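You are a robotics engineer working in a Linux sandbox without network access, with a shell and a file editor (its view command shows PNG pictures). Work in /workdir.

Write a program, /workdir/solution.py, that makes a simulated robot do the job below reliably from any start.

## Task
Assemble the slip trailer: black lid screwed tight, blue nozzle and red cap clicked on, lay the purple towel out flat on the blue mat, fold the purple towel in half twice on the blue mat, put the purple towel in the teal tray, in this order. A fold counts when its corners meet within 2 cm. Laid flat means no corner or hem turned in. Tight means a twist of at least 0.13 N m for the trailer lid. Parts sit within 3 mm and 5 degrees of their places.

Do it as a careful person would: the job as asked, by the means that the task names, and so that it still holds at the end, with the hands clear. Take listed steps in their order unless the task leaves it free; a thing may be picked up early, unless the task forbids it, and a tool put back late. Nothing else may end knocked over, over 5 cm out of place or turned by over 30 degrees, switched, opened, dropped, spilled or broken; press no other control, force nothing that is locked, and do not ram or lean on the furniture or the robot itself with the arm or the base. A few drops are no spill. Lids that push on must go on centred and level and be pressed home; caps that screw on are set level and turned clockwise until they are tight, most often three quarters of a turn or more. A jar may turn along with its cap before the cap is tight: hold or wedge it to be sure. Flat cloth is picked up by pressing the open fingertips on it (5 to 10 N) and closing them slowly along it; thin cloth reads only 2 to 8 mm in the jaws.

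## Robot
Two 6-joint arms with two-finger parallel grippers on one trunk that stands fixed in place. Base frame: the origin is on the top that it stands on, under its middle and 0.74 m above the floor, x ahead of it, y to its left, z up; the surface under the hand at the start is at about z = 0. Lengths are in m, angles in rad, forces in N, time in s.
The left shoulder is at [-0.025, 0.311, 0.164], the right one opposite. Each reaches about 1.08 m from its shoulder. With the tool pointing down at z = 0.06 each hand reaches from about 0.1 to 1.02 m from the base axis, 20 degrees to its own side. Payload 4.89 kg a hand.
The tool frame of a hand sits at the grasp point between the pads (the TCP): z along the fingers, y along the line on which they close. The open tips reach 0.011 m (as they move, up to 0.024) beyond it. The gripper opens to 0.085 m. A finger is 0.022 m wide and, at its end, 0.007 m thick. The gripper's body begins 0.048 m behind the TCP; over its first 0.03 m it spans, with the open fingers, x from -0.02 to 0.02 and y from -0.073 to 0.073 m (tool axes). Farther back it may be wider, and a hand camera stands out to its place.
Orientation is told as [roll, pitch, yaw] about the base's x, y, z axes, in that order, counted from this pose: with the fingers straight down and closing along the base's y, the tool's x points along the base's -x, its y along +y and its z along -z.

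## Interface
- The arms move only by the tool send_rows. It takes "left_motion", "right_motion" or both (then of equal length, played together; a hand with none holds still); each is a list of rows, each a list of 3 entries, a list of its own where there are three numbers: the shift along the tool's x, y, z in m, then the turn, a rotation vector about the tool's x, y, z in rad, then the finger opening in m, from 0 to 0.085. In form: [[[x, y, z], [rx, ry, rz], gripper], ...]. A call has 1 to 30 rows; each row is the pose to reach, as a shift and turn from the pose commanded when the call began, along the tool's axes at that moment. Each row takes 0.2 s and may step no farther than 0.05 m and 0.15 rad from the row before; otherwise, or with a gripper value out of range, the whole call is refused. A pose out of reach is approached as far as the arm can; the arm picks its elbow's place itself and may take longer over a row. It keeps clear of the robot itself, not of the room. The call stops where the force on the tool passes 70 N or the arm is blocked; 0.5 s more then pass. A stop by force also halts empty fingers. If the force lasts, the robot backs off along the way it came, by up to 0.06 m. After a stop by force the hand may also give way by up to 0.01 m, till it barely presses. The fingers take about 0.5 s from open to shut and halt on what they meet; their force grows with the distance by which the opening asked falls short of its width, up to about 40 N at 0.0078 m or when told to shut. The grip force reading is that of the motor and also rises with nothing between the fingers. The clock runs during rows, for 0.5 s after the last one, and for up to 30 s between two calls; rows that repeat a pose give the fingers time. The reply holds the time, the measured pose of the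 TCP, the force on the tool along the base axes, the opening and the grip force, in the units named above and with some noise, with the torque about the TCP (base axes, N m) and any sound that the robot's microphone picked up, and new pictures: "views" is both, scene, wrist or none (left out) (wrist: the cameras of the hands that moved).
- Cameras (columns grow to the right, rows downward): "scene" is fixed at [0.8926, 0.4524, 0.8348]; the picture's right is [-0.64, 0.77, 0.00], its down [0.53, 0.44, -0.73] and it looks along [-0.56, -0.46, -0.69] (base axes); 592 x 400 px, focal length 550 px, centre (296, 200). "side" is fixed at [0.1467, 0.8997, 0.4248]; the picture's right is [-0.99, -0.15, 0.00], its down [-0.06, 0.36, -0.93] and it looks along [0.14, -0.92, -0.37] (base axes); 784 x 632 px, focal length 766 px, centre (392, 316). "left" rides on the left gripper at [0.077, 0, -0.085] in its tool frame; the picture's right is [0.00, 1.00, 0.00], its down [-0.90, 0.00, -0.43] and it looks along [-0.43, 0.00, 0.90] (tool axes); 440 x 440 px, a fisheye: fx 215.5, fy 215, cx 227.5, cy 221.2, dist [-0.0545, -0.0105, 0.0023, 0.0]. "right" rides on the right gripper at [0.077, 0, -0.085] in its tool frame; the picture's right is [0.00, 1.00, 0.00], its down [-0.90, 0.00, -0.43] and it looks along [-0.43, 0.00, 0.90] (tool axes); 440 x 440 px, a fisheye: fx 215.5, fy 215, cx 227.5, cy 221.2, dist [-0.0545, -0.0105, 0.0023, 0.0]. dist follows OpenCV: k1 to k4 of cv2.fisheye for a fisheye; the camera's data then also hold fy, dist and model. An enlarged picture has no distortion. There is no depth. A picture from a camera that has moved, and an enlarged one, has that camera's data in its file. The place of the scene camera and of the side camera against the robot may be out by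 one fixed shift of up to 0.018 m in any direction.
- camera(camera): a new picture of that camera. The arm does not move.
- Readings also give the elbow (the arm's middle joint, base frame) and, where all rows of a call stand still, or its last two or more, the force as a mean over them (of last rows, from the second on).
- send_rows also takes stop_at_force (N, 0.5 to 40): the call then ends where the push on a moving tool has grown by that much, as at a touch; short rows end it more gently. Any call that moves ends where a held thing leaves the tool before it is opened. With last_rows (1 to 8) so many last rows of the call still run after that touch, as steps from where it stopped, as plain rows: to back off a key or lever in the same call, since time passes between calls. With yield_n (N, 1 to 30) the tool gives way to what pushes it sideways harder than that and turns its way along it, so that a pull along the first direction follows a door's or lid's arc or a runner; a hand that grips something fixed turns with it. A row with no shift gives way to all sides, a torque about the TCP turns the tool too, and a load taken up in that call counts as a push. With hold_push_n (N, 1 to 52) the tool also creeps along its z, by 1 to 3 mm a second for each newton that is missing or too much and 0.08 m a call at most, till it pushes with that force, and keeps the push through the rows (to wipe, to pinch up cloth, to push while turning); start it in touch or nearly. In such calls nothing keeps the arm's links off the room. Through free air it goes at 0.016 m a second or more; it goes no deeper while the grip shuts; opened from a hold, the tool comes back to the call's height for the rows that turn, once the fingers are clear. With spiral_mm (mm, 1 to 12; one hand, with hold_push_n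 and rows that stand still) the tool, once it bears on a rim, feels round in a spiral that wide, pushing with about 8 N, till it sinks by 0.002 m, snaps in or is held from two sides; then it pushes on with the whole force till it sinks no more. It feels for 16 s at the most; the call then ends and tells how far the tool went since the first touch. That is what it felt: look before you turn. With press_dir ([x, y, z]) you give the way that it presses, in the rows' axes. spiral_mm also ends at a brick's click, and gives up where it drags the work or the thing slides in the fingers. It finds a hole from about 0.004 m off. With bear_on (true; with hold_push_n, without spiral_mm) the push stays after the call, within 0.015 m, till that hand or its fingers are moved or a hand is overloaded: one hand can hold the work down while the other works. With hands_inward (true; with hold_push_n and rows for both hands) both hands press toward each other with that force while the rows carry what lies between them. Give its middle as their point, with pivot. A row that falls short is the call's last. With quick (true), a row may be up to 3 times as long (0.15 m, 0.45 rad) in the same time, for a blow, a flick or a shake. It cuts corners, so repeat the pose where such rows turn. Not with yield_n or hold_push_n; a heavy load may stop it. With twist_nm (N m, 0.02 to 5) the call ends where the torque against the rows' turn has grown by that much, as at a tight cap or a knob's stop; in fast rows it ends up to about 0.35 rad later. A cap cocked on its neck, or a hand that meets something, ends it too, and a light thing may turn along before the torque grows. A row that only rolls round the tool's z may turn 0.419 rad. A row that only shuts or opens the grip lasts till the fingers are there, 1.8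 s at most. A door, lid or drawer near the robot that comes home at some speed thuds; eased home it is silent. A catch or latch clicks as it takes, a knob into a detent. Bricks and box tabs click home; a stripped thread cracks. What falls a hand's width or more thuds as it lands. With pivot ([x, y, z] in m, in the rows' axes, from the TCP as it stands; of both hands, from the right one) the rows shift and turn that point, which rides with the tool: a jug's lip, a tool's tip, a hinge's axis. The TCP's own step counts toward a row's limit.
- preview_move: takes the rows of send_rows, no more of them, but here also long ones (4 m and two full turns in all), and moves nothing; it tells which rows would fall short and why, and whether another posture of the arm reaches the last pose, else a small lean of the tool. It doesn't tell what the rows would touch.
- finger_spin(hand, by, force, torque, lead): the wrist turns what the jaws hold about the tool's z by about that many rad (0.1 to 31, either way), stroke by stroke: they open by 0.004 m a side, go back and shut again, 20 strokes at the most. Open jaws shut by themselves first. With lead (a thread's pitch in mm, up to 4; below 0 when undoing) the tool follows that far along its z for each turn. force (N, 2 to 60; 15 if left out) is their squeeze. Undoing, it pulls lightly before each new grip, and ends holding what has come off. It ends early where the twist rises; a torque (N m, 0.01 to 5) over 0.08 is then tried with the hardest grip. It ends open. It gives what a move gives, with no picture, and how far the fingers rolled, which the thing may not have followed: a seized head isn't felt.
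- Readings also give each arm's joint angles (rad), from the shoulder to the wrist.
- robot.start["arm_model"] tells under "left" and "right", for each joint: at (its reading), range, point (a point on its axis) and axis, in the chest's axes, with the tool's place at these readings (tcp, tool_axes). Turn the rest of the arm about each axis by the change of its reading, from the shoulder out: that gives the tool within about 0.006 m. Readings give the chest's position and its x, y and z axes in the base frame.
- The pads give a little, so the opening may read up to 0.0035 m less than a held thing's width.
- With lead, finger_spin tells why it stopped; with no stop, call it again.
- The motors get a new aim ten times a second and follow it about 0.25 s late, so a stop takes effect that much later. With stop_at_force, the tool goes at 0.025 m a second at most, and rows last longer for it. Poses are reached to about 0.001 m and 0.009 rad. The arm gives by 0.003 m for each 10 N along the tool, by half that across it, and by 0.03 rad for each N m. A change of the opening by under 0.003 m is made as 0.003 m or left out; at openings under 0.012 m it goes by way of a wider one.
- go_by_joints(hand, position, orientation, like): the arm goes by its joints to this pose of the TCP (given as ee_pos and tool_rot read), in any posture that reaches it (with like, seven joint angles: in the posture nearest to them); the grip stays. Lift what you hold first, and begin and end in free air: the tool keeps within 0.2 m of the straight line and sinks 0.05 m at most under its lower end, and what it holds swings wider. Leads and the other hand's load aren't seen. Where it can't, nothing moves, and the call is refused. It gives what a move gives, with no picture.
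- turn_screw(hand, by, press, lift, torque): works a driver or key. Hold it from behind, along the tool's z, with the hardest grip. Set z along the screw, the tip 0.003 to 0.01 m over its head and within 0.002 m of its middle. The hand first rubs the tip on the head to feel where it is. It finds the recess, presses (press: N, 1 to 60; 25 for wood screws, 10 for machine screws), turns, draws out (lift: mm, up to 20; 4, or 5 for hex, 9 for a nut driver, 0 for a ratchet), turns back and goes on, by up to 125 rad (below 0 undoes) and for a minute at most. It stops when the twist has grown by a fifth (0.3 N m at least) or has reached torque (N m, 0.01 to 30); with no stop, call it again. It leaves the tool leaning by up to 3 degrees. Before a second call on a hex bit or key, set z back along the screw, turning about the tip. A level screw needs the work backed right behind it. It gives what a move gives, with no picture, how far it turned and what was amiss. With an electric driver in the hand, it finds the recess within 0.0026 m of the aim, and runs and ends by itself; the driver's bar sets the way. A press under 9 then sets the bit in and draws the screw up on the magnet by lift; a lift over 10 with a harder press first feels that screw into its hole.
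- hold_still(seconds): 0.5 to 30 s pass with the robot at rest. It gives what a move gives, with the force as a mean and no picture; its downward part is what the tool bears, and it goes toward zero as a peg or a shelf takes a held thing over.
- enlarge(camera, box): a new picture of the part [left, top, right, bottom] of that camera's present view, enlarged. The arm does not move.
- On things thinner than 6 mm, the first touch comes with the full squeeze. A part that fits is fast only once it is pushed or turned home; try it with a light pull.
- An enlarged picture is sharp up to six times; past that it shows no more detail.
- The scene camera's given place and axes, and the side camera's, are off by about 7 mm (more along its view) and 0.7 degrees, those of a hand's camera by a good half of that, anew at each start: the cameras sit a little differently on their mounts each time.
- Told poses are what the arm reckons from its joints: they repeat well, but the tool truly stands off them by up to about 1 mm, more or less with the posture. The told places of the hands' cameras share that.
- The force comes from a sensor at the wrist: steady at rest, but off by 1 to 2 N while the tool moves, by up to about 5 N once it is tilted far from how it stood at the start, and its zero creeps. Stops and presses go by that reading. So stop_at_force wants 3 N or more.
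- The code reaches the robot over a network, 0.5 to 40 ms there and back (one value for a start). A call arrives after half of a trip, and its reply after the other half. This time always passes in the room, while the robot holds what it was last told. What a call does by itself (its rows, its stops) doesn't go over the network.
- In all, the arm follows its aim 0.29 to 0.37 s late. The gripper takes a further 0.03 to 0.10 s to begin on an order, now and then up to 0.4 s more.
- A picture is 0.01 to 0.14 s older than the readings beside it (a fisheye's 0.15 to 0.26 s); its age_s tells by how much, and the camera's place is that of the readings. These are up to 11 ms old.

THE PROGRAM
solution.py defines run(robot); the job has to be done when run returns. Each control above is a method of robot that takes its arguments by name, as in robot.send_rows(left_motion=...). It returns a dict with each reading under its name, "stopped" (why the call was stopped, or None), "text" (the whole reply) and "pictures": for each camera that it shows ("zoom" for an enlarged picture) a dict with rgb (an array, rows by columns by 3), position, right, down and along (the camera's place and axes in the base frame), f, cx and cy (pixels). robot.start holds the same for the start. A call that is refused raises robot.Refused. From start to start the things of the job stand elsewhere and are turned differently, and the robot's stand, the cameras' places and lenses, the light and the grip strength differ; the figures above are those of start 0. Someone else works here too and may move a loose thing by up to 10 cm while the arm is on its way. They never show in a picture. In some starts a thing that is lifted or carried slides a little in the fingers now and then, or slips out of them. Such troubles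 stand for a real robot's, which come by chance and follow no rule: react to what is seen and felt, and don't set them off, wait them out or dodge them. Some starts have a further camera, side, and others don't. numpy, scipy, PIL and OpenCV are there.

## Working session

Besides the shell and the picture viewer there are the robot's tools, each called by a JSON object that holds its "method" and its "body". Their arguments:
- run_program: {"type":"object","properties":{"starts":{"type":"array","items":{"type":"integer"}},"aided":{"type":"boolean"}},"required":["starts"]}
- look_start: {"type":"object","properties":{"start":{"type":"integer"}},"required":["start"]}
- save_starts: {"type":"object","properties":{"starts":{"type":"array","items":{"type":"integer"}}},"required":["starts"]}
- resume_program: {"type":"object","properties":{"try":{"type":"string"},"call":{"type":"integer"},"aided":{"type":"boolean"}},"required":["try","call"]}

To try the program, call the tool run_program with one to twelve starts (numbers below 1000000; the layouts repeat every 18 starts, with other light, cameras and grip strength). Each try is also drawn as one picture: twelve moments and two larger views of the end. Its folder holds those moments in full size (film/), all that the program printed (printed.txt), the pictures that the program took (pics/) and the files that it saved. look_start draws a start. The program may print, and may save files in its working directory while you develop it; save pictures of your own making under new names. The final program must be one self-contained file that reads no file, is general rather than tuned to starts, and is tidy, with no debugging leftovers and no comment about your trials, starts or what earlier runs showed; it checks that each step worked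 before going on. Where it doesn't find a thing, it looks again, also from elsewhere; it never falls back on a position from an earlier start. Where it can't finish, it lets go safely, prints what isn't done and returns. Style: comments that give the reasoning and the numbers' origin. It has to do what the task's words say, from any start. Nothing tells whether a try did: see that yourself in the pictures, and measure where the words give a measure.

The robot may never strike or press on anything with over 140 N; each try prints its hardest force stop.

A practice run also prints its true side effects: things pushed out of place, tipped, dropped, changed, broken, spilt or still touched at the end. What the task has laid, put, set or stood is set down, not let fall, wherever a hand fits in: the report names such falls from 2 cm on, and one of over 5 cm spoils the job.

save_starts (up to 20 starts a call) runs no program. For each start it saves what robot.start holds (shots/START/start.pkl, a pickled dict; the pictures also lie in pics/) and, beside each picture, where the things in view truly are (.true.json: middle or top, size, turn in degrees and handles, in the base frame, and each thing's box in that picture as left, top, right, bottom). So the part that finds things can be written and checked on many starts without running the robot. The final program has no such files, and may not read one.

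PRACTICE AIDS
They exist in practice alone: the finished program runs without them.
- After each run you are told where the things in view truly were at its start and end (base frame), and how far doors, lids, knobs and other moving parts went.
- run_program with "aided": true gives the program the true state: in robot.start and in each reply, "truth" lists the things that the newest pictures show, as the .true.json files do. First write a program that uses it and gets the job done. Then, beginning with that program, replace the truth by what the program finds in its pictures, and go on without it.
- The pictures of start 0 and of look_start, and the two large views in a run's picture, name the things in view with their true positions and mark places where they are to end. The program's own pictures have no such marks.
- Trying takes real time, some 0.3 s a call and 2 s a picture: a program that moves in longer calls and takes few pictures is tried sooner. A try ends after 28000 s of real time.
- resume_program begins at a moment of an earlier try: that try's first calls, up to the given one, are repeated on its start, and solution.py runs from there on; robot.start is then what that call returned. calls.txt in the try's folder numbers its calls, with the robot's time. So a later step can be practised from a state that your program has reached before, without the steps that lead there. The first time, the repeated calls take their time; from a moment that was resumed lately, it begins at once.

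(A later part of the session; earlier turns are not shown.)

```bash
cd /workdir && cat fin/i_towel.py
```

```text
# ---------------------------------------------------------------------------------------------
# Laying the towel out, folding it, and putting it in the tray
# ---------------------------------------------------------------------------------------------

class Towel(Cloth):
    # -- laying it out --

    def find(self):
        """The towel's outline: on the mat, or else wherever a search turns it up."""
        with contextlib.suppress(Trouble):
            return self.look(LEFT, self.table.mat.centre, 0.4)
        self.park(LEFT)
        for view in self.table.search_views():
            with contextlib.suppress(Trouble):
                return self.outline(view)
        raise Trouble("the towel is nowhere to be seen")

    def fetch(self, point):
        """Bring the towel back to the mat, and return where it was let go. Hanging by its middle
        it clears the trailer."""
        self.park(LEFT)
        heap = self.look(RIGHT, point, 0.3, layers=3)
        self.pinch({RIGHT: ridge_at(heap.centre, 0.0, V.get('fg', 0.04))}, top=0.05)
        self.to_height([RIGHT], 0.53)
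        self.swing(RIGHT, Pose(self.origin + vec(-0.03, -0.15, 0.53), down()))
        self.to_height([RIGHT], 0.37)
        self.lay([RIGHT], vec(0.03, 0.25, 0), 0.03, seconds=4, brush=0.5)
        self.release([RIGHT])
        self.park(RIGHT)
        return self.origin + 0.1 * Y

    def take_tip(self, hand, tip, pointing, depths, top):
        """Pinch the cloth just short of a tip. If that is curled or narrow and the fingers come up
        with less than a doubled layer (4 mm), they try again farther in."""
        for depth in depths:
            spot = tip - depth * pointing
            with contextlib.suppress(Trouble):
                self.pinch({hand: ridge_at(spot, reachable_yaw(hand, spot, heading(pointing)))}, top)
                if self.arms.gap(hand) > 0.003:
                    return
            self.release([hand])
            self.hover(hand, tip - 0.03 * pointing, 0.3, reachable_yaw(hand, spot, heading(pointing)))
            outline = self.outline(self.eyes.wide(hand), LAYER)
            tip, pointing = outline.tip(outline.points @ pointing - 0.5 * norm(outline.points - tip))
            say('RETIP', tip, pointing)
        raise Trouble(f"the {hand} hand gets no hold of the towel")

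    def trail(self, tip, pointing):
        """Hang the towel from the left hand by this tip and draw it out over the mat. Return the
        tip that then trails behind, and where it points."""
        arms, origin = self.arms, self.origin
        high = origin + vec(-0.06, 0.03, 0.52)
        self.take_tip(LEFT, tip, pointing, (0.02, 0.028, 0.04), 0.04)
        self.swing(LEFT, upright_at(LEFT, high, arm_joints(LEFT, arms.pose(LEFT))[5]))
        self.swing(LEFT, Pose(origin + vec(0, -0.15, 0.52), down(math.pi / 2)))
        self.to_height([LEFT], 0.47)
        start = arms.pose(LEFT)
        self.sweep({LEFT: lambda s: Pose(start.p + vec(0, 0.39 * s, -0.36 * s**1.2), start.R)}, 4)
        arms.travel(RIGHT, Pose(origin + vec(0, -0.16, 0.25), down(-math.pi / 2)), 0.04)
        return self.outline(self.eyes.wide(RIGHT)).farthest_from(arms.pose(LEFT).p)

    def take_diagonal(self):
        """Get two opposite corners into the hands.

        Whatever point the towel hangs by, its lowest point is a corner. If that lies a whole
        diagonal away, the hand has a corner too; if not, it starts anew with the one found."""
        heap = self.find()
        if self.table.mat.outside(heap.centre) > -0.05:
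            head = self.fetch(heap.centre)
            tip, pointing = self.find().farthest_from(head)
        else:
            offsets = heap.points - heap.centre  # far left is where the left hand gets at it best
            tip, pointing = heap.tip(norm(offsets) + 0.3 * offsets @ toward(0.5))
        for _ in range(4):
            say('TIP', tip, pointing)
            tip, pointing = self.trail(tip, pointing)
            span = norm(tip - tips_of(self.arms.pose(LEFT)))
            say('TRAIL', tip, pointing, span)
            if span > DIAGONAL - 0.058:
                return self.take_tip(RIGHT, tip, pointing, (0.022, 0.035, 0.05), 0.015)
            self.to_height([LEFT], 0.04, 0.03 * Y)
            self.release([LEFT])
            self.park(RIGHT)
        raise Trouble("no corner of the towel was found")

    def take_long_side(self):
        """Laid down by its diagonal, the towel shows its two other corners as peaks. The right
        hand changes over to the one that shares a long side with the left hand's corner."""
        arms, origin = self.arms, self.origin
        self.carry({LEFT: Pose(origin + vec(0.17, 0.22, 0.3), down(math.pi / 2)),
                    RIGHT: Pose(origin + vec(0.17, -0.215, 0.3), down(-math.pi / 2))})
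        self.to_height(HANDS, 0.235)
        self.to_height(HANDS, 0.035, -0.24 * X, seconds=3)
        held = flat(arms.pose(LEFT).p) + 0.02 * Y
        self.release([RIGHT])
        arms.travel(RIGHT, Pose(origin + vec(0.05, -0.08, 0.25), down(-0.5)))
        outline = self.outline(self.eyes.wide(RIGHT), LAYER)
        expected = held + TOWEL_LENGTH / DIAGONAL * vec(TOWEL_WIDTH, -TOWEL_LENGTH, 0)
        near = norm(outline.points - expected) < 0.08
        if not near.any():
            raise Trouble("the towel shows no third corner")
        peak, _ = outline.tip(np.where(near, outline.points @ toward(-0.2), -1))
        hem = unit(peak - held)
        say('PEAK', peak, expected, norm(peak - held))
        self.pinch({RIGHT: Pinch(peak - 0.014 * hem - 0.006 * left_of(hem), left_of(hem), heading(hem), layers=1)})

    def lay_out(self):
        self.park(RIGHT)
        self.take_diagonal()
        self.take_long_side()
        middle = vec(self.table.mat.x - 0.125, self.origin[1] + 0.01, 0.34)
        self.carry({LEFT: Pose(middle + 0.176 * Y + 0.012 * X, down(math.pi / 4)),
                    RIGHT: Pose(middle - 0.176 * Y, down(-math.pi / 2))})
        self.to_height(HANDS, 0.29)
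        self.lay(HANDS, 0.3 * X, 0.022, brush=0.45)
        self.release(HANDS)
        return self.check_flat()

    def spread(self, hand, point, pointing):
        """A hard pinch can leave a corner rolled up like a cone. Fingers that open on it undo that."""
        arms, across = self.arms, left_of(pointing)
        above = Pinch(point + 0.012 * across, across, heading(pointing), 0.024).pose(0.03)
        arms.travel(hand, above, 0.024)
        arms.settle(hand, above, 0.001)
        arms.touch(hand, 0.04)
        arms.send({hand: [(arms.pose(hand), gap) for gap in (0.024, 0.024, *np.arange(0.03, 0.061, 0.006), 0.06)]},
                  hold_push_n=8)
        arms.shift([hand], 0.1 * UP, seconds=1.2)

    def check_flat(self):
        for depth in (0.022, 0.04, 0.03, 0.055, None):
            self.park(RIGHT)
            outline = self.look(LEFT, vec(self.table.mat.x + 0.06, self.origin[1], 0), 0.38)
            angles, tips = [], []
            for corner in outline.corners:
                view, near = self.corner_view(LEFT, corner, LAYER / 2)
                outward = unit(corner - outline.centre)
                tip, first, second = near.hems(near.points @ outward, 0.02)
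                angles.append(math.degrees(math.acos(first @ second)))
                tips.append((flat(view.on_level(view.project(tip + LAYER / 2 * UP), 0.025)), -unit(first + second)))
            say('ANGLES', np.round(angles), outline.blunt)
            worst = int(np.argmin(angles))
            if angles[worst] > (72 if depth == 0.022 else 62) or depth is None:
                break
            hand = LEFT if worst in (1, 2) else RIGHT
            self.park(LEFT if hand == RIGHT else RIGHT)
            tip, pointing = tips[worst]
            self.spread(hand, tip - depth * pointing, pointing)
        if min(angles) <= 62 or max(angles) > 115 or outline.area < 0.098:
            raise Trouble("the towel does not lie flat")
        return outline

    # -- folding --

    def fold_first(self, outline):
        """Lift the towel by both ends of its short middle line, so that it folds itself as it
        hangs, and lay it down again toward the right."""
        near, far = (outline.corners[k:k + 2].mean(axis=0) for k in (0, 2))
        along, mat = unit(far - near), self.table.mat
        inset, yaw = V.get('inset', 14) * 1e-3, heading(along) + V.get('twist', 0.12)
        fg = V.get('fgap', 48) * 1e-3
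        self.pinch({LEFT: ridge_at(near + inset * along + V.get('nl', 3) * 1e-3 * Y, yaw, fg), RIGHT: ridge_at(far - inset * along + V.get('fl', 5.5) * 1e-3 * Y, yaw, fg)})
        HOOK('pinched')
        self.to_height(HANDS, 0.235)
        HOOK('hung')
        # Where both arms reach it at ease, and where it is on the mat after either fold.
        place = vec(mat.x - 0.033, np.clip(mat.y - 0.06, -0.03, 0.11), 0)
        half = (norm(far - near) / 2 - inset + V.get('taut', 0) * 5e-4) * X
        self.carry({RIGHT: Pose(place + vec(0, 0.16, 0.225) + half, down()),
                    LEFT: Pose(place + vec(0, 0.16, 0.225) - half, down())})
        self.lay(HANDS, -0.26 * Y, 0.011, dict.fromkeys(HANDS, V.get('kroll', 1.0)))
        self.release(HANDS)
        self.park(RIGHT)
        return self.look(LEFT, place + 0.03 * Y, 0.33, layers=2)

    def fold_second(self, outline):
        """Take both layers at the near end with both hands and turn them over onto the far end."""
        arms, (crease, corner, far, _) = self.arms, outline.corners
        ahead, hem = unit(far - corner), unit(crease - corner)
        self.hover(LEFT, corner + 0.04 * ahead, 0.26, -math.pi / 2)
        corner = self.reach(LEFT, corner, LAYER, -ahead, left_of(ahead))
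        far = self.reach(LEFT, far, LAYER, ahead, left_of(ahead))
        say('REACH', corner, far)
        ahead = unit(far - corner)
        across = -left_of(ahead)
        spots = {LEFT: corner + 0.025 * across, RIGHT: outline.corners[1] + 0.172 * hem}
        self.pinch({hand: Pinch(spots[hand] - V.get('out', 4) * 1e-3 * ahead, -ahead, heading(side * across), 0.056, 0.12, 2)
                    for hand, side in ((LEFT, 1), (RIGHT, -1))}, top=0.026)

        def turning(hand, start, s):
            foot = flat(tips_of(start))
            span = V.get('aim', 231.5) * 1e-3 - (foot + spots[hand] - 2 * corner) @ ahead
            place = (foot + (ahead * span - V.get('fy', 3) * 1e-3 * across) * (1 - math.cos(math.pi * s)) / 2
                     + UP * (0.006 + 0.032 * s + 0.42 * span * math.sin(math.pi * s)))
            return with_tips_at(place, leaning(ahead, (0.12 + V.get('froll', 0.9)) * s) @ start.R)

        HOOK('gripped')
        say('FLIP', [(tips_of(arms.pose(hand)) - corner) @ ahead for hand in HANDS], ahead)
        self.sweep({hand: functools.partial(turning, hand, arms.pose(hand)) for hand in HANDS}, 6)
        HOOK('flipped')
        arms.send({hand: [(raised(arms.pose(hand), 0.006), 0.03)] * 2 for hand in HANDS})
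        arms.shift(HANDS, 0.07 * ahead + 0.03 * UP, seconds=2)
        arms.shift(HANDS, 0.1 * UP)
        self.park(RIGHT)
        return self.look(LEFT, far + 0.06 * across - 0.04 * ahead, 0.26, layers=4)

    # -- into the tray --

    def find_tray(self, view):
        if not self.table.note_tray(view):
            if not any(map(self.table.note_tray, self.table.search_views())):
                raise Trouble("the tray is nowhere to be seen")

    def put_in_tray(self, outline):
        """Hung by the short side where its four hems lie, the layers cannot slide on each other."""
        arms, table = self.arms, self.table
        _, near, far, crease = outline.corners
        outward, length = left_of(unit(far - near)), norm(far - crease)
        self.park(LEFT)
        spot = far - V.get('cpos', 57) * 1e-3 * unit(far - near)
        closing = turn(V.get('ctwist', 0) * UP) @ outward
        self.pinch({RIGHT: Pinch(spot + 0.007 * outward, closing, heading(closing) - math.pi / 2, V.get('g', 0.072), V.get('roll', 0.4), 4)}, top=0.03)
        HOOK('scooped')
        start = arms.pose(RIGHT)
        length -= (spot - tips_of(start)) @ outward
        self.sweep({RIGHT: lambda s: Pose(start.p - outward * (length - 0.03) * s
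                                          + UP * (length + 0.02) * math.sin(s * math.pi / 2), start.R)}, 3)
        say('LIFTED', arms.gap(RIGHT), arms.reply['right_finger_force'])
        high = length + table.trailer_top + 0.06
        self.to_height([RIGHT], high + TIPS)

        def over_tray(height):
            axis = toward(table.tray.yaw)
            place = table.tray.corner(-1, 0) + 0.021 * axis - (0.069 - V.get('cpos', 57) * 1e-3) * left_of(axis)
            return with_tips_at(place + height * UP, turn((table.tray.yaw - heading(closing)) * UP) @ start.R)

        self.sweep({RIGHT: round_the_base(RIGHT, arms.pose(RIGHT), over_tray(high))}, 6)
        table.note_tray(self.eyes.wide(RIGHT))
        self.carry({RIGHT: over_tray(high)})
        self.carry({RIGHT: over_tray(length + 0.04)})
        axis = toward(table.tray.yaw)
        self.lay([RIGHT], (length + 0.008) * axis, 0.04, seconds=4.4, brush=0.4)
        HOOK('laid')
        # The finger that lies on the towel stays where it is.
        pose = arms.pose(RIGHT)
        opening = leaning(axis, V.get('roll', 0.4)) @ axis
        arms.send({RIGHT: [(Pose(pose.p + opening * (gap - 0.02) / 2, pose.R), gap) for gap in (0.035, 0.05, 0.065, 0.08, 0.08)]})
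        arms.shift([RIGHT], 0.12 * UP + 0.03 * axis)
        return self.look(RIGHT, table.tray.centre + 0.06 * axis, 0.3, layers=4)
```

```bash
cd /workdir && cat exp/cyc.py fin/dev.py lg.sh && ls runs | tail -15 && ls runs/070_start65 runs/070_start70
```

```text
V={}
import random
def peer(W,hand,c,side,z=0.08,dist=0.14,lean=0.6):
    a=W.arms; obs=W.table.obstacles()
    for d in (0,0.2,-0.2,0.4,-0.4,0.6,-0.6):
        sd=turn(d*UP)@side; R=leaning(sd,lean)@down(heading(-sd)); p=Pose(flat(c)+dist*sd+z*UP-R@CAMERA_PLACE,R)
        if W.table.room(p,OPEN,obs,hand)>0.008: break
    else: say('NOPEER'); return
    say('PEER',d); a.travel(hand,p,OPEN,0.12); W.eyes.close(hand,flat(c)+0.012*UP,0.045)
def corner_views(W,hand,c,ahead,yaw,z=0.08):
    c=c-0.008*ahead; W.table.heap=np.zeros((0,3))
    W.hover(hand,c,0.2,yaw); W.eyes.close(hand,flat(c)+0.015*UP,0.045)
    for side in (left_of(ahead),unit(left_of(ahead)+ahead),ahead): peer(W,hand,c,side,z)
def ol(o): return dict(c=o.corners[:,:2].round(4).tolist(),sides=o.sides.round(4).tolist(),blunt=o.blunt.round(4).tolist(),area=round(o.area,4))
def run(robot):
    r=Spy(robot); a=Arms(r); e=Eyes(a); T=Table(a,e); W=Towel(T); plan=claim(); rng=random.Random(os.getpid()*7919+time.time()); out=open('res.txt','w')
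    survey(T); say('SURVEY',T.mat,T.tray,{s.name:p.centre for s,p in T.parts.items()},e.mount); T.trailer_top=0.124
    for cycle in range(plan['n']):
        V.clear(); V.update({k:rng.choice(v) for k,v in plan['vary'].items()}); R=dict(cycle=cycle,V=dict(V),n0=r.n,t0=a.reply['time']); say('CYCLE',cycle,V)
        def note(tag,o):
            C,t=rel(r,tag); R[tag]=dict(C=C.tolist(),open=t['lies_open'],top=t['top_z'],n=r.n,t=a.reply['time'],o=ol(o))
        def hook(tag):
            r.camera(camera='scene'); R[tag]=dict(C=r.truth['purple towel']['own_corners'],p=[a.pose(h).p.tolist() for h in HANDS],g=[a.gap(h) for h in HANDS],n=r.n)
        if plan.get("hook"): globals()["HOOK"]=hook
        try:
            r.tag='flat'; o=W.lay_out(); note('flat',o)
            r.tag='f1'; o=W.fold_first(o); note('f1',o); r.tag='f1c'; T.heap=np.zeros((0,3))
            for k in (1,2): peer(W,LEFT,o.corners[k],unit(Y+(0.3 if k==1 else 0)*X))
            F=np.array(R['flat']['C']); D,C,B,A=[int(np.argmin(norm(F[:,:2]-c))) for c in R['flat']['o']['c']]; G=1e3*np.array(R['f1']['C'])
            good=max(abs((G[B]-G[A])[1]),abs((G[C]-G[D])[1]))<14 and 2<(G[B]-G[A]+G[C]-G[D])[0]/2<22
            if plan.get('upto')!='f1':
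                r.tag='f2'; o=W.fold_second(o); note('f2',o); r.tag='f2c'; corner_views(W,LEFT,o.corners[2],X,-math.pi/2)
                r.tag='tray'; o=W.put_in_tray(o); note('tray',o); R['yaw']=T.tray.yaw-math.pi/2
                r.tag='trc'; corner_views(W,RIGHT,o.corners[3],toward(T.tray.yaw-math.pi/2),math.pi/2,0.1)
        except Trouble as t:
            R['err']='%s@%d %s'%(r.tag,r.n,t); say('TROUBLE',t)
            try: W.let_go()
            except Exception: print(traceback.format_exc()[-400:]); break
        except Exception: print(traceback.format_exc()[-400:]); break
        finally: print(json.dumps(R),file=out,flush=True)
# ---- development harness (not part of the final program) ----
import pickle, os, json, re, time, traceback
np.set_printoptions(precision=4, suppress=True, linewidth=200)
_LOG=None
def say(*a):
    global _LOG
    _LOG=_LOG or open('log.txt','w'); print(*a,file=_LOG,flush=True)
class Spy:
    def __init__(s,r): s.r=r; s.start=r.start; s.Refused=r.Refused; s.n=0; s.truth={t['name']:t for t in r.start.get('truth',[])}; s.tag=''; s.last=r.start; s.keep=True
    def __getattr__(s,name):
        def f(**kw):
            s.n+=1
            try: o=getattr(s.r,name)(**kw)
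            except s.Refused as e: say(s.n,name,'REFUSED',e); raise
            for t in o.get('truth',[]) or []: s.truth[t['name']]=t
            opts={k:(v if not k.endswith('_motion') else len(v)) for k,v in kw.items()}
            if name in('camera','enlarge'):
                pic=next(iter(o['pictures'].values())); say(s.n,name,opts,s.tag)
                if s.keep: os.makedirs('d',exist_ok=True); pickle.dump(dict(pic=pic,cam=kw['camera'],tag=s.tag,truth=dict(s.truth),seen=[t['name'] for t in o.get('truth',[]) or []],last={k:v for k,v in s.last.items() if k not in('pictures','text','arm_model')}),open('d/%03d.pkl'%s.n,'wb'))
            elif name=='preview_move': say(s.n,'preview',o['text'][:200].replace('\n',' '))
            else:
                s.last=o
                for h in [h for h in HANDS if h+'_motion' in kw] or ([kw['hand']] if 'hand' in kw else []):
                    say(s.n,h[0],'t',o['time'],o[h+'_ee_pos'],o[h+'_tool_rot'],'F',o[h+'_contact_force'],'T',o[h+'_torque'],'gap',o[h+'_finger_gap'],o[h+'_finger_force'],{k:v for k,v in opts.items() if not k.endswith('_motion')} or '')
                x=[l[:260] for l in o['text'].split('\n') if not re.match(r'(left_|right_|chest|time|left joints|right joints)',l)]
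                if x: say('    >>',x)
            return o
        return f
def claim():
    Q=json.load(open('/workdir/exp/queue.json'))
    for k,v in enumerate(Q):
        try: os.mkdir('/workdir/exp/claimed/%d'%k)
        except OSError: continue
        print('VARIANT',v); return v
    print('VARIANT last',Q[-1]); return Q[-1]
def restore(T,run):
    l=[l for l in open('/workdir/runs/%s/log.txt'%run) if l.startswith('SURVEY')][0].replace('np.float64','')
    T.mat,T.tray=[Rectangle(*[float(x) for x in re.findall(r'=\(?(-?[\d.e-]+)',m)]) for m in re.findall(r'Rectangle\((.*?width=\(?[\d.]+)',l)]
    for h in HANDS: T.eyes.mount[h]=np.array([float(x) for x in re.search(r"'%s': array\(\[([^\]]*)\]"%h,l).group(1).split(',')])
    T.trailer_top=0.124
def rel(r,tag):
    t=r.truth['purple towel']; C=np.array(t['own_corners'])
    say('TRUTH',tag,C.tolist(),t['lies_open'],t['top_z']); return C,t
def show(o): say('OUTLINE',o.corners.round(4).tolist(),o.sides,o.blunt,round(o.area,4))
def stack(r,tag,yaw=0.0):
    C,t=rel(r,tag); D=C[:,None]-C[None]; R=turn(-yaw*UP)
    print(tag,r.n,' '.join(n+str(np.round(1e3*R@(C[i]-C[3])).astype(int).tolist()).replace(' ','') for n,i in (('B',2),('C',1),('D',0))),'xy %.1f'%(1e3*norm(D[...,:2]).max()),'top',t['top_z'])
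def side_view(W,point,radius=0.09,frm=Y,dist=0.16,hand=LEFT,lean=0.75):
    """hand camera low, looking at point from direction frm"""
    a=W.arms; R=leaning(frm,lean)@down(heading(-frm))
    R=leaning(frm,lean)@down(heading(-frm)); p=Pose(flat(point)+dist*frm+0.05*UP-R@CAMERA_PLACE,R)
    p=at_least(p,0.05); a.travel(hand,p,OPEN,0.15); return W.eyes.close(hand,point,radius)

HOOK=lambda tag: None
#!/bin/bash
# lg.sh RUN FROM TO : compact log lines for calls FROM..TO
awk -v a=$2 -v b=$3 '{ if ($1 ~ /^[0-9]+$/) n=$1; if (n>=a && n<=b && $2!="preview") print }' /workdir/runs/$1/log.txt | sed -e 's/; the commanded pose.*//' -e 's/stopped in row/row/' -e 's/(right hand): //' -e "s/'//g" -e 's/, /,/g' -e 's/0\./\./g' | cut -c1-${4:-190}
067_start57
068_start57
069_start57
070_start62
070_start63
070_start64
070_start65
070_start66
070_start67
070_start68
070_start69
070_start70
070_start71
070_start72
070_start73
runs/070_start65:
calls.txt
d
film
film.png
log.txt
pics
printed.txt
res.txt
solution.py

runs/070_start70:
calls.txt
d
film
film.png
log.txt
pics
printed.txt
res.txt
solution.py
```

```bash
cd /workdir && cat fin/b_arms.py fin/a_geometry.py
```

```text
# ---------------------------------------------------------------------------------------------
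# The arms
# ---------------------------------------------------------------------------------------------

LEFT, RIGHT = HANDS = ("left", "right")
OPEN = 0.085
ROW_TIME, ROW_SHIFT, ROW_TURN, CALL_ROWS = 0.2, 0.049, 0.148, 30  # just inside send_rows' limits
TRAVEL_HEIGHT = 0.2  # of the TCP: the fingertips clear the assembled trailer by 0.04 m

# Link lengths, read off robot.start["arm_model"]. The left arm is the right one's mirror image.
SHOULDER = vec(0.06, -0.42, 0.164)
UPPER_ARM, FOREARM, WRIST_SIDE, WRIST_LINK, HAND_LENGTH = 0.425, 0.392, 0.134, 0.1, 0.2423
MIRROR = {RIGHT: vec(1, 1, 1), LEFT: vec(1, -1, 1)}
ROLL_RANGE = 3.0  # the last joint ends at 3.05 rad either way


def fingertip(gap):
    """How far the tips reach beyond the TCP: the fingers swing on links 0.0575 m long."""
    return math.sqrt(0.0575**2 - (gap / 2 - 0.0055) ** 2) - 0.033


def arm_joints(hand, pose):
    """The six joint angles for a pose, elbow up, or None if it is out of reach."""
    x, z = pose.R[:, 0] * MIRROR[hand], pose.R[:, 2] * MIRROR[hand]
    wrist = pose.p * MIRROR[hand] - HAND_LENGTH * z - SHOULDER
    radius = norm(flat(wrist))
    if radius <= WRIST_SIDE:
        return None
    base = heading(wrist) - math.asin(WRIST_SIDE / radius)
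    ahead, side = toward(base), left_of(toward(base))
    link = unit(np.cross(z, side))
    end = wrist - WRIST_LINK * link
    out, up = end @ ahead, end[2]
    bend = (out**2 + up**2 - UPPER_ARM**2 - FOREARM**2) / (2 * UPPER_ARM * FOREARM)
    if abs(bend) > 1:
        return None
    elbow = math.acos(bend)
    lift = math.atan2(out, up) - math.atan2(FOREARM * math.sin(elbow), UPPER_ARM + FOREARM * bend)
    return vec(base, lift, elbow, math.atan2(link[2], link @ ahead), math.acos(z @ side),
               math.atan2(-x @ np.cross(z, link), -x @ link))


def arm_shape(hand, joints):
    """The tool's pose for these joint angles, and the middles of the three wrist joints."""
    base, lift, elbow, pitch, swing, roll = joints
    ahead, side = toward(base), left_of(toward(base))
    end = SHOULDER + sum(length * (math.sin(angle) * ahead + math.cos(angle) * UP)
                         for length, angle in ((UPPER_ARM, lift), (FOREARM, lift + elbow)))
    link = math.cos(pitch) * ahead + math.sin(pitch) * UP
    z = math.sin(swing) * np.cross(side, link) + math.cos(swing) * side
    x = -math.cos(roll) * link - math.sin(roll) * np.cross(z, link)
    wrists = end + np.cumsum([0 * side, WRIST_SIDE * side, WRIST_LINK * link], axis=0)
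    x, z, wrists = x * MIRROR[hand], z * MIRROR[hand], wrists * MIRROR[hand]
    return Pose(wrists[2] + HAND_LENGTH * z, np.column_stack([x, np.cross(z, x), z])), wrists


def upright_at(hand, point, roll):
    """The pose at this point with the fingers down and the last joint at `roll`."""
    joints = arm_joints(hand, Pose(point, down()))
    return Pose(point, down(0.0 if joints is None else MIRROR[hand][1] * (joints[5] - roll)))


def reachable_yaw(hand, point, yaw):
    """This yaw for a hand that points down, or the nearest that the last joint allows."""
    joints = arm_joints(hand, Pose(point, down(yaw)))
    return yaw if joints is None else yaw + MIRROR[hand][1] * (joints[5] - np.clip(joints[5], -2.9, 2.9))


def between(first, second):
    """The straight way from one pose to another, as a function of s from 0 to 1."""
    spin = turn_between(first.R, second.R)
    return lambda s: Pose(first.p + s * (second.p - first.p), first.R @ turn(s * spin))


def round_the_base(hand, first, second):
    """A way that keeps its distance from the arm's base and the wrist joints within range."""
    joints = [arm_joints(hand, pose) for pose in (first, second)]
    if joints[0] is None or joints[1] is None:
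        return between(first, second)
    base = flat(SHOULDER * MIRROR[hand])
    polar = [vec(heading(p - base), norm(flat(p - base)), p[2]) for p in (first.p, second.p)]

    def way(s):
        angle, radius, height = polar[0] + s * (polar[1] - polar[0])
        pose, _ = arm_shape(hand, joints[0] + s * (joints[1] - joints[0]))
        return Pose(base + radius * toward(angle) + height * UP, pose.R)

    return way


def raised(pose, by):
    return Pose(pose.p + by * UP, pose.R)


def backed(pose, by):
    return Pose(pose.p - by * pose.R[:, 2], pose.R)


def at_least(pose, height):
    return raised(pose, max(0.0, height - pose.p[2]))


class Arms:
    """Moves in the base frame, turned into rows; holds the newest readings."""

    def __init__(self, robot):
        self.robot = robot
        self.reply = robot.start
        self.snaps = 0  # how many the microphone has picked up
        self.opening = {hand: 0.0 if self.reply[hand + "_finger_force"] > 10
                        else min(OPEN, self.gap(hand)) for hand in HANDS}

    def pose(self, hand):
        axes = Rotation.from_euler("xyz", self.reply[hand + "_tool_rot"]).as_matrix()
        return Pose(vec(*self.reply[hand + "_ee_pos"]), axes @ FINGERS_DOWN)

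    def gap(self, hand):
        return self.reply[hand + "_finger_gap"]

    def load(self, hand):
        """The force with which the hand presses down."""
        return self.reply[hand + "_contact_force"][2]

    def note(self, reply):
        self.reply = reply
        self.snaps += bool(re.search("heard:.*(snap|click)", reply["text"]))
        return reply["stopped"]

    def wait(self, seconds=0.5):
        self.note(self.robot.hold_still(seconds=seconds))

    def rows(self, hand, track):
        now = self.pose(hand)
        turns = np.array([turn_between(now.R, pose.R) for pose, _ in track])
        for before, spin in zip(turns, turns[1:]):
            if norm(spin - before) > math.pi:  # past half a turn: keep going the same way round
                spin *= 1 - 2 * math.pi / norm(spin)
        # The wrist sticks up to 0.009 rad off its aim. Correcting that only shifts the tool.
        turns *= norm(turns).max() > 0.013
        return [[(now.R.T @ (pose.p - now.p)).tolist(), spin.tolist(), float(gap)]
                for (pose, gap), spin in zip(track, turns)]

    def send(self, tracks, **options):
        """One call. `tracks` holds a (pose, opening) for each row of each hand."""
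        motions = {hand + "_motion": self.rows(hand, track) for hand, track in tracks.items()}
        self.opening.update({hand: track[-1][1] for hand, track in tracks.items()})
        return self.note(self.robot.send_rows(**motions, **options))

    def roll(self, hand, angle, step=0.4, **options):
        """Turn about the tool's own axis: clockwise, seen from above, with the fingers down."""
        count = math.ceil(abs(angle) / step)
        rows = [[[0, 0, 0], [0, 0, angle * (k + 1) / count], float(self.opening[hand])]
                for k in range(count)]
        return self.note(self.robot.send_rows(**{hand + "_motion": rows}, **options))

    def follow(self, ways, gap=None, seconds=0.0, eased=True):
        """Play the hands' ways together through free air, in as few rows as the limits allow."""
        count = max(1, round(seconds / ROW_TIME))
        while True:
            times = np.linspace(0, 1, count + 1)
            times = (1 - np.cos(math.pi * times)) / 2 if eased else times
            poses = {hand: [way(s) for s in times] for hand, way in ways.items()}
            worst = max(max(norm(b.p - a.p) / ROW_SHIFT, norm(turn_between(a.R, b.R)) / ROW_TURN)
                        for track in poses.values() for a, b in zip(track, track[1:]))
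            if worst <= 0.97:
                break
            count = max(count + 1, math.ceil(count * worst))
        for rows in np.array_split(np.arange(1, count + 1), math.ceil(count / CALL_ROWS)):
            tracks = {hand: [(poses[hand][k], self.opening[hand] if gap is None else gap)
                             for k in rows] for hand in ways}
            stopped = self.send(tracks)
            # A pose out of reach stops nothing, so the place reached is checked as well.
            short = max(norm(self.pose(hand).p - tracks[hand][-1][0].p) for hand in ways)
            if stopped or short > 0.02:
                raise Trouble(f"a move ended early ({stopped or 'out of reach'})")

    def move(self, goals, gap=None, seconds=0.0):
        self.follow({hand: between(self.pose(hand), goal) for hand, goal in goals.items()},
                    gap, seconds)

    def shift(self, hands, offset, gap=None, seconds=0.0):
        self.move({hand: Pose(self.pose(hand).p + offset, self.pose(hand).R) for hand in hands},
                  gap, seconds)

    def settle(self, hand, goal, tolerance=0.0005):
        """Long moves end a millimetre or two off; short ones take that out."""
        for _ in range(3):
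            if norm(self.pose(hand).p - goal.p) < tolerance:
                return
            self.move({hand: goal}, seconds=0.4)

    def travel(self, hand, goal, gap=None, height=TRAVEL_HEIGHT):
        """Straight up to `height`, round to above the goal, and straight down to it."""
        start = self.pose(hand)
        if start.p[2] < height - 0.005:
            self.move({hand: at_least(start, height)})
        self.follow({hand: round_the_base(hand, self.pose(hand), at_least(goal, height))}, gap)
        if goal.p[2] < height:
            self.move({hand: goal})

    def grip(self, hands, *gaps):
        """Take the fingers through these openings, a row each, where the hands stand."""
        self.send({hand: [(self.pose(hand), gap) for gap in gaps] for hand in hands})

    def touch(self, hand, depth, force=3.0, step=0.004):
        """Sink by `depth` at the most; tell whether the hand met something on the way."""
        start = self.pose(hand)
        count = min(CALL_ROWS, math.ceil(depth / step))
        track = [(raised(start, -depth * (k + 1) / count), self.opening[hand])
                 for k in range(count)]
        return bool(self.send({hand: track}, stop_at_force=force))

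    def reaches(self, hand, goal, height=TRAVEL_HEIGHT, deeper=0.0):
        """Whether the robot finds travel()'s way, and a bit deeper, clear of its own body."""
        way = round_the_base(hand, at_least(self.pose(hand), height), at_least(goal, height))
        poses = [*map(way, np.linspace(0, 1, 9)), raised(goal, -deeper)]
        track = [(pose, self.opening[hand]) for pose in poses]
        try:
            reply = self.robot.preview_move(**{hand + "_motion": self.rows(hand, track)})
        except self.robot.Refused:
            return False
        return "fall short" not in reply["text"]


import contextlib
import functools
import itertools
import math
import re
from collections import namedtuple

import cv2
import numpy as np
from scipy.optimize import least_squares
from scipy.spatial.transform import Rotation


class Trouble(Exception):
    """A step cannot be finished; the text says why."""


class OutOfReach(Trouble):
    """No way was found to a pose, and nothing has moved."""


# ---------------------------------------------------------------------------------------------
# Geometry
# ---------------------------------------------------------------------------------------------

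X, Y, UP = np.eye(3)
FINGERS_DOWN = np.diag([-1.0, 1.0, -1.0])  # the tool's axes at roll = pitch = yaw = 0
Pose = namedtuple("Pose", "p R")  # place of the TCP; the tool's axes as columns


def vec(*numbers):
    return np.array(numbers, float)


def norm(v):
    return np.linalg.norm(v, axis=-1)


def unit(v):
    return v / norm(v)[..., None]


def flat(v):
    return v * vec(1, 1, 0)


def left_of(v):
    return np.cross(UP, v)


def heading(v):
    return math.atan2(v[1], v[0])


def toward(angle):
    return vec(math.cos(angle), math.sin(angle), 0)


def turn(rotation_vector):
    return Rotation.from_rotvec(rotation_vector).as_matrix()


def turn_between(first, second):
    """The rotation vector, in the first frame's axes, that leads to the second frame."""
    return Rotation.from_matrix(first.T @ second).as_rotvec()


def down(yaw=0.0):
    """Fingers straight down. The hand's camera then stands on the side opposite to `yaw`."""
    return turn(yaw * UP) @ FINGERS_DOWN


def leaning(direction, angle):
    """The rotation that leans the wrist toward `direction`, about the fingertips."""
    return turn(left_of(direction) * angle)


def smooth(s):
    s = min(1.0, max(0.0, s))
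    return s * s * (3 - 2 * s)


class Rectangle(namedtuple("Rectangle", "x y yaw length width")):
    """A level rectangle whose length runs along `yaw`."""

    @property
    def centre(self):
        return vec(self.x, self.y, 0)

    def corner(self, along, across):
        axis = toward(self.yaw)
        return self.centre + (along * self.length * axis + across * self.width * left_of(axis)) / 2

    def outside(self, points):
        """Distance of the points from the outline, below zero inside."""
        axis = toward(self.yaw)
        offset = points - self.centre
        over = np.stack([abs(offset @ axis) - self.length / 2,
                         abs(offset @ left_of(axis)) - self.width / 2], -1)
        return norm(np.maximum(over, 0)) + np.minimum(over.max(-1), 0)

    @classmethod
    def around(cls, points):
        (x, y), (a, b), degrees = cv2.minAreaRect(points[:, :2].astype(np.float32))
        yaw = math.radians(degrees) + (0 if a >= b else math.pi / 2)
        return cls(x, y, (yaw + math.pi / 2) % math.pi - math.pi / 2, max(a, b), min(a, b))
```

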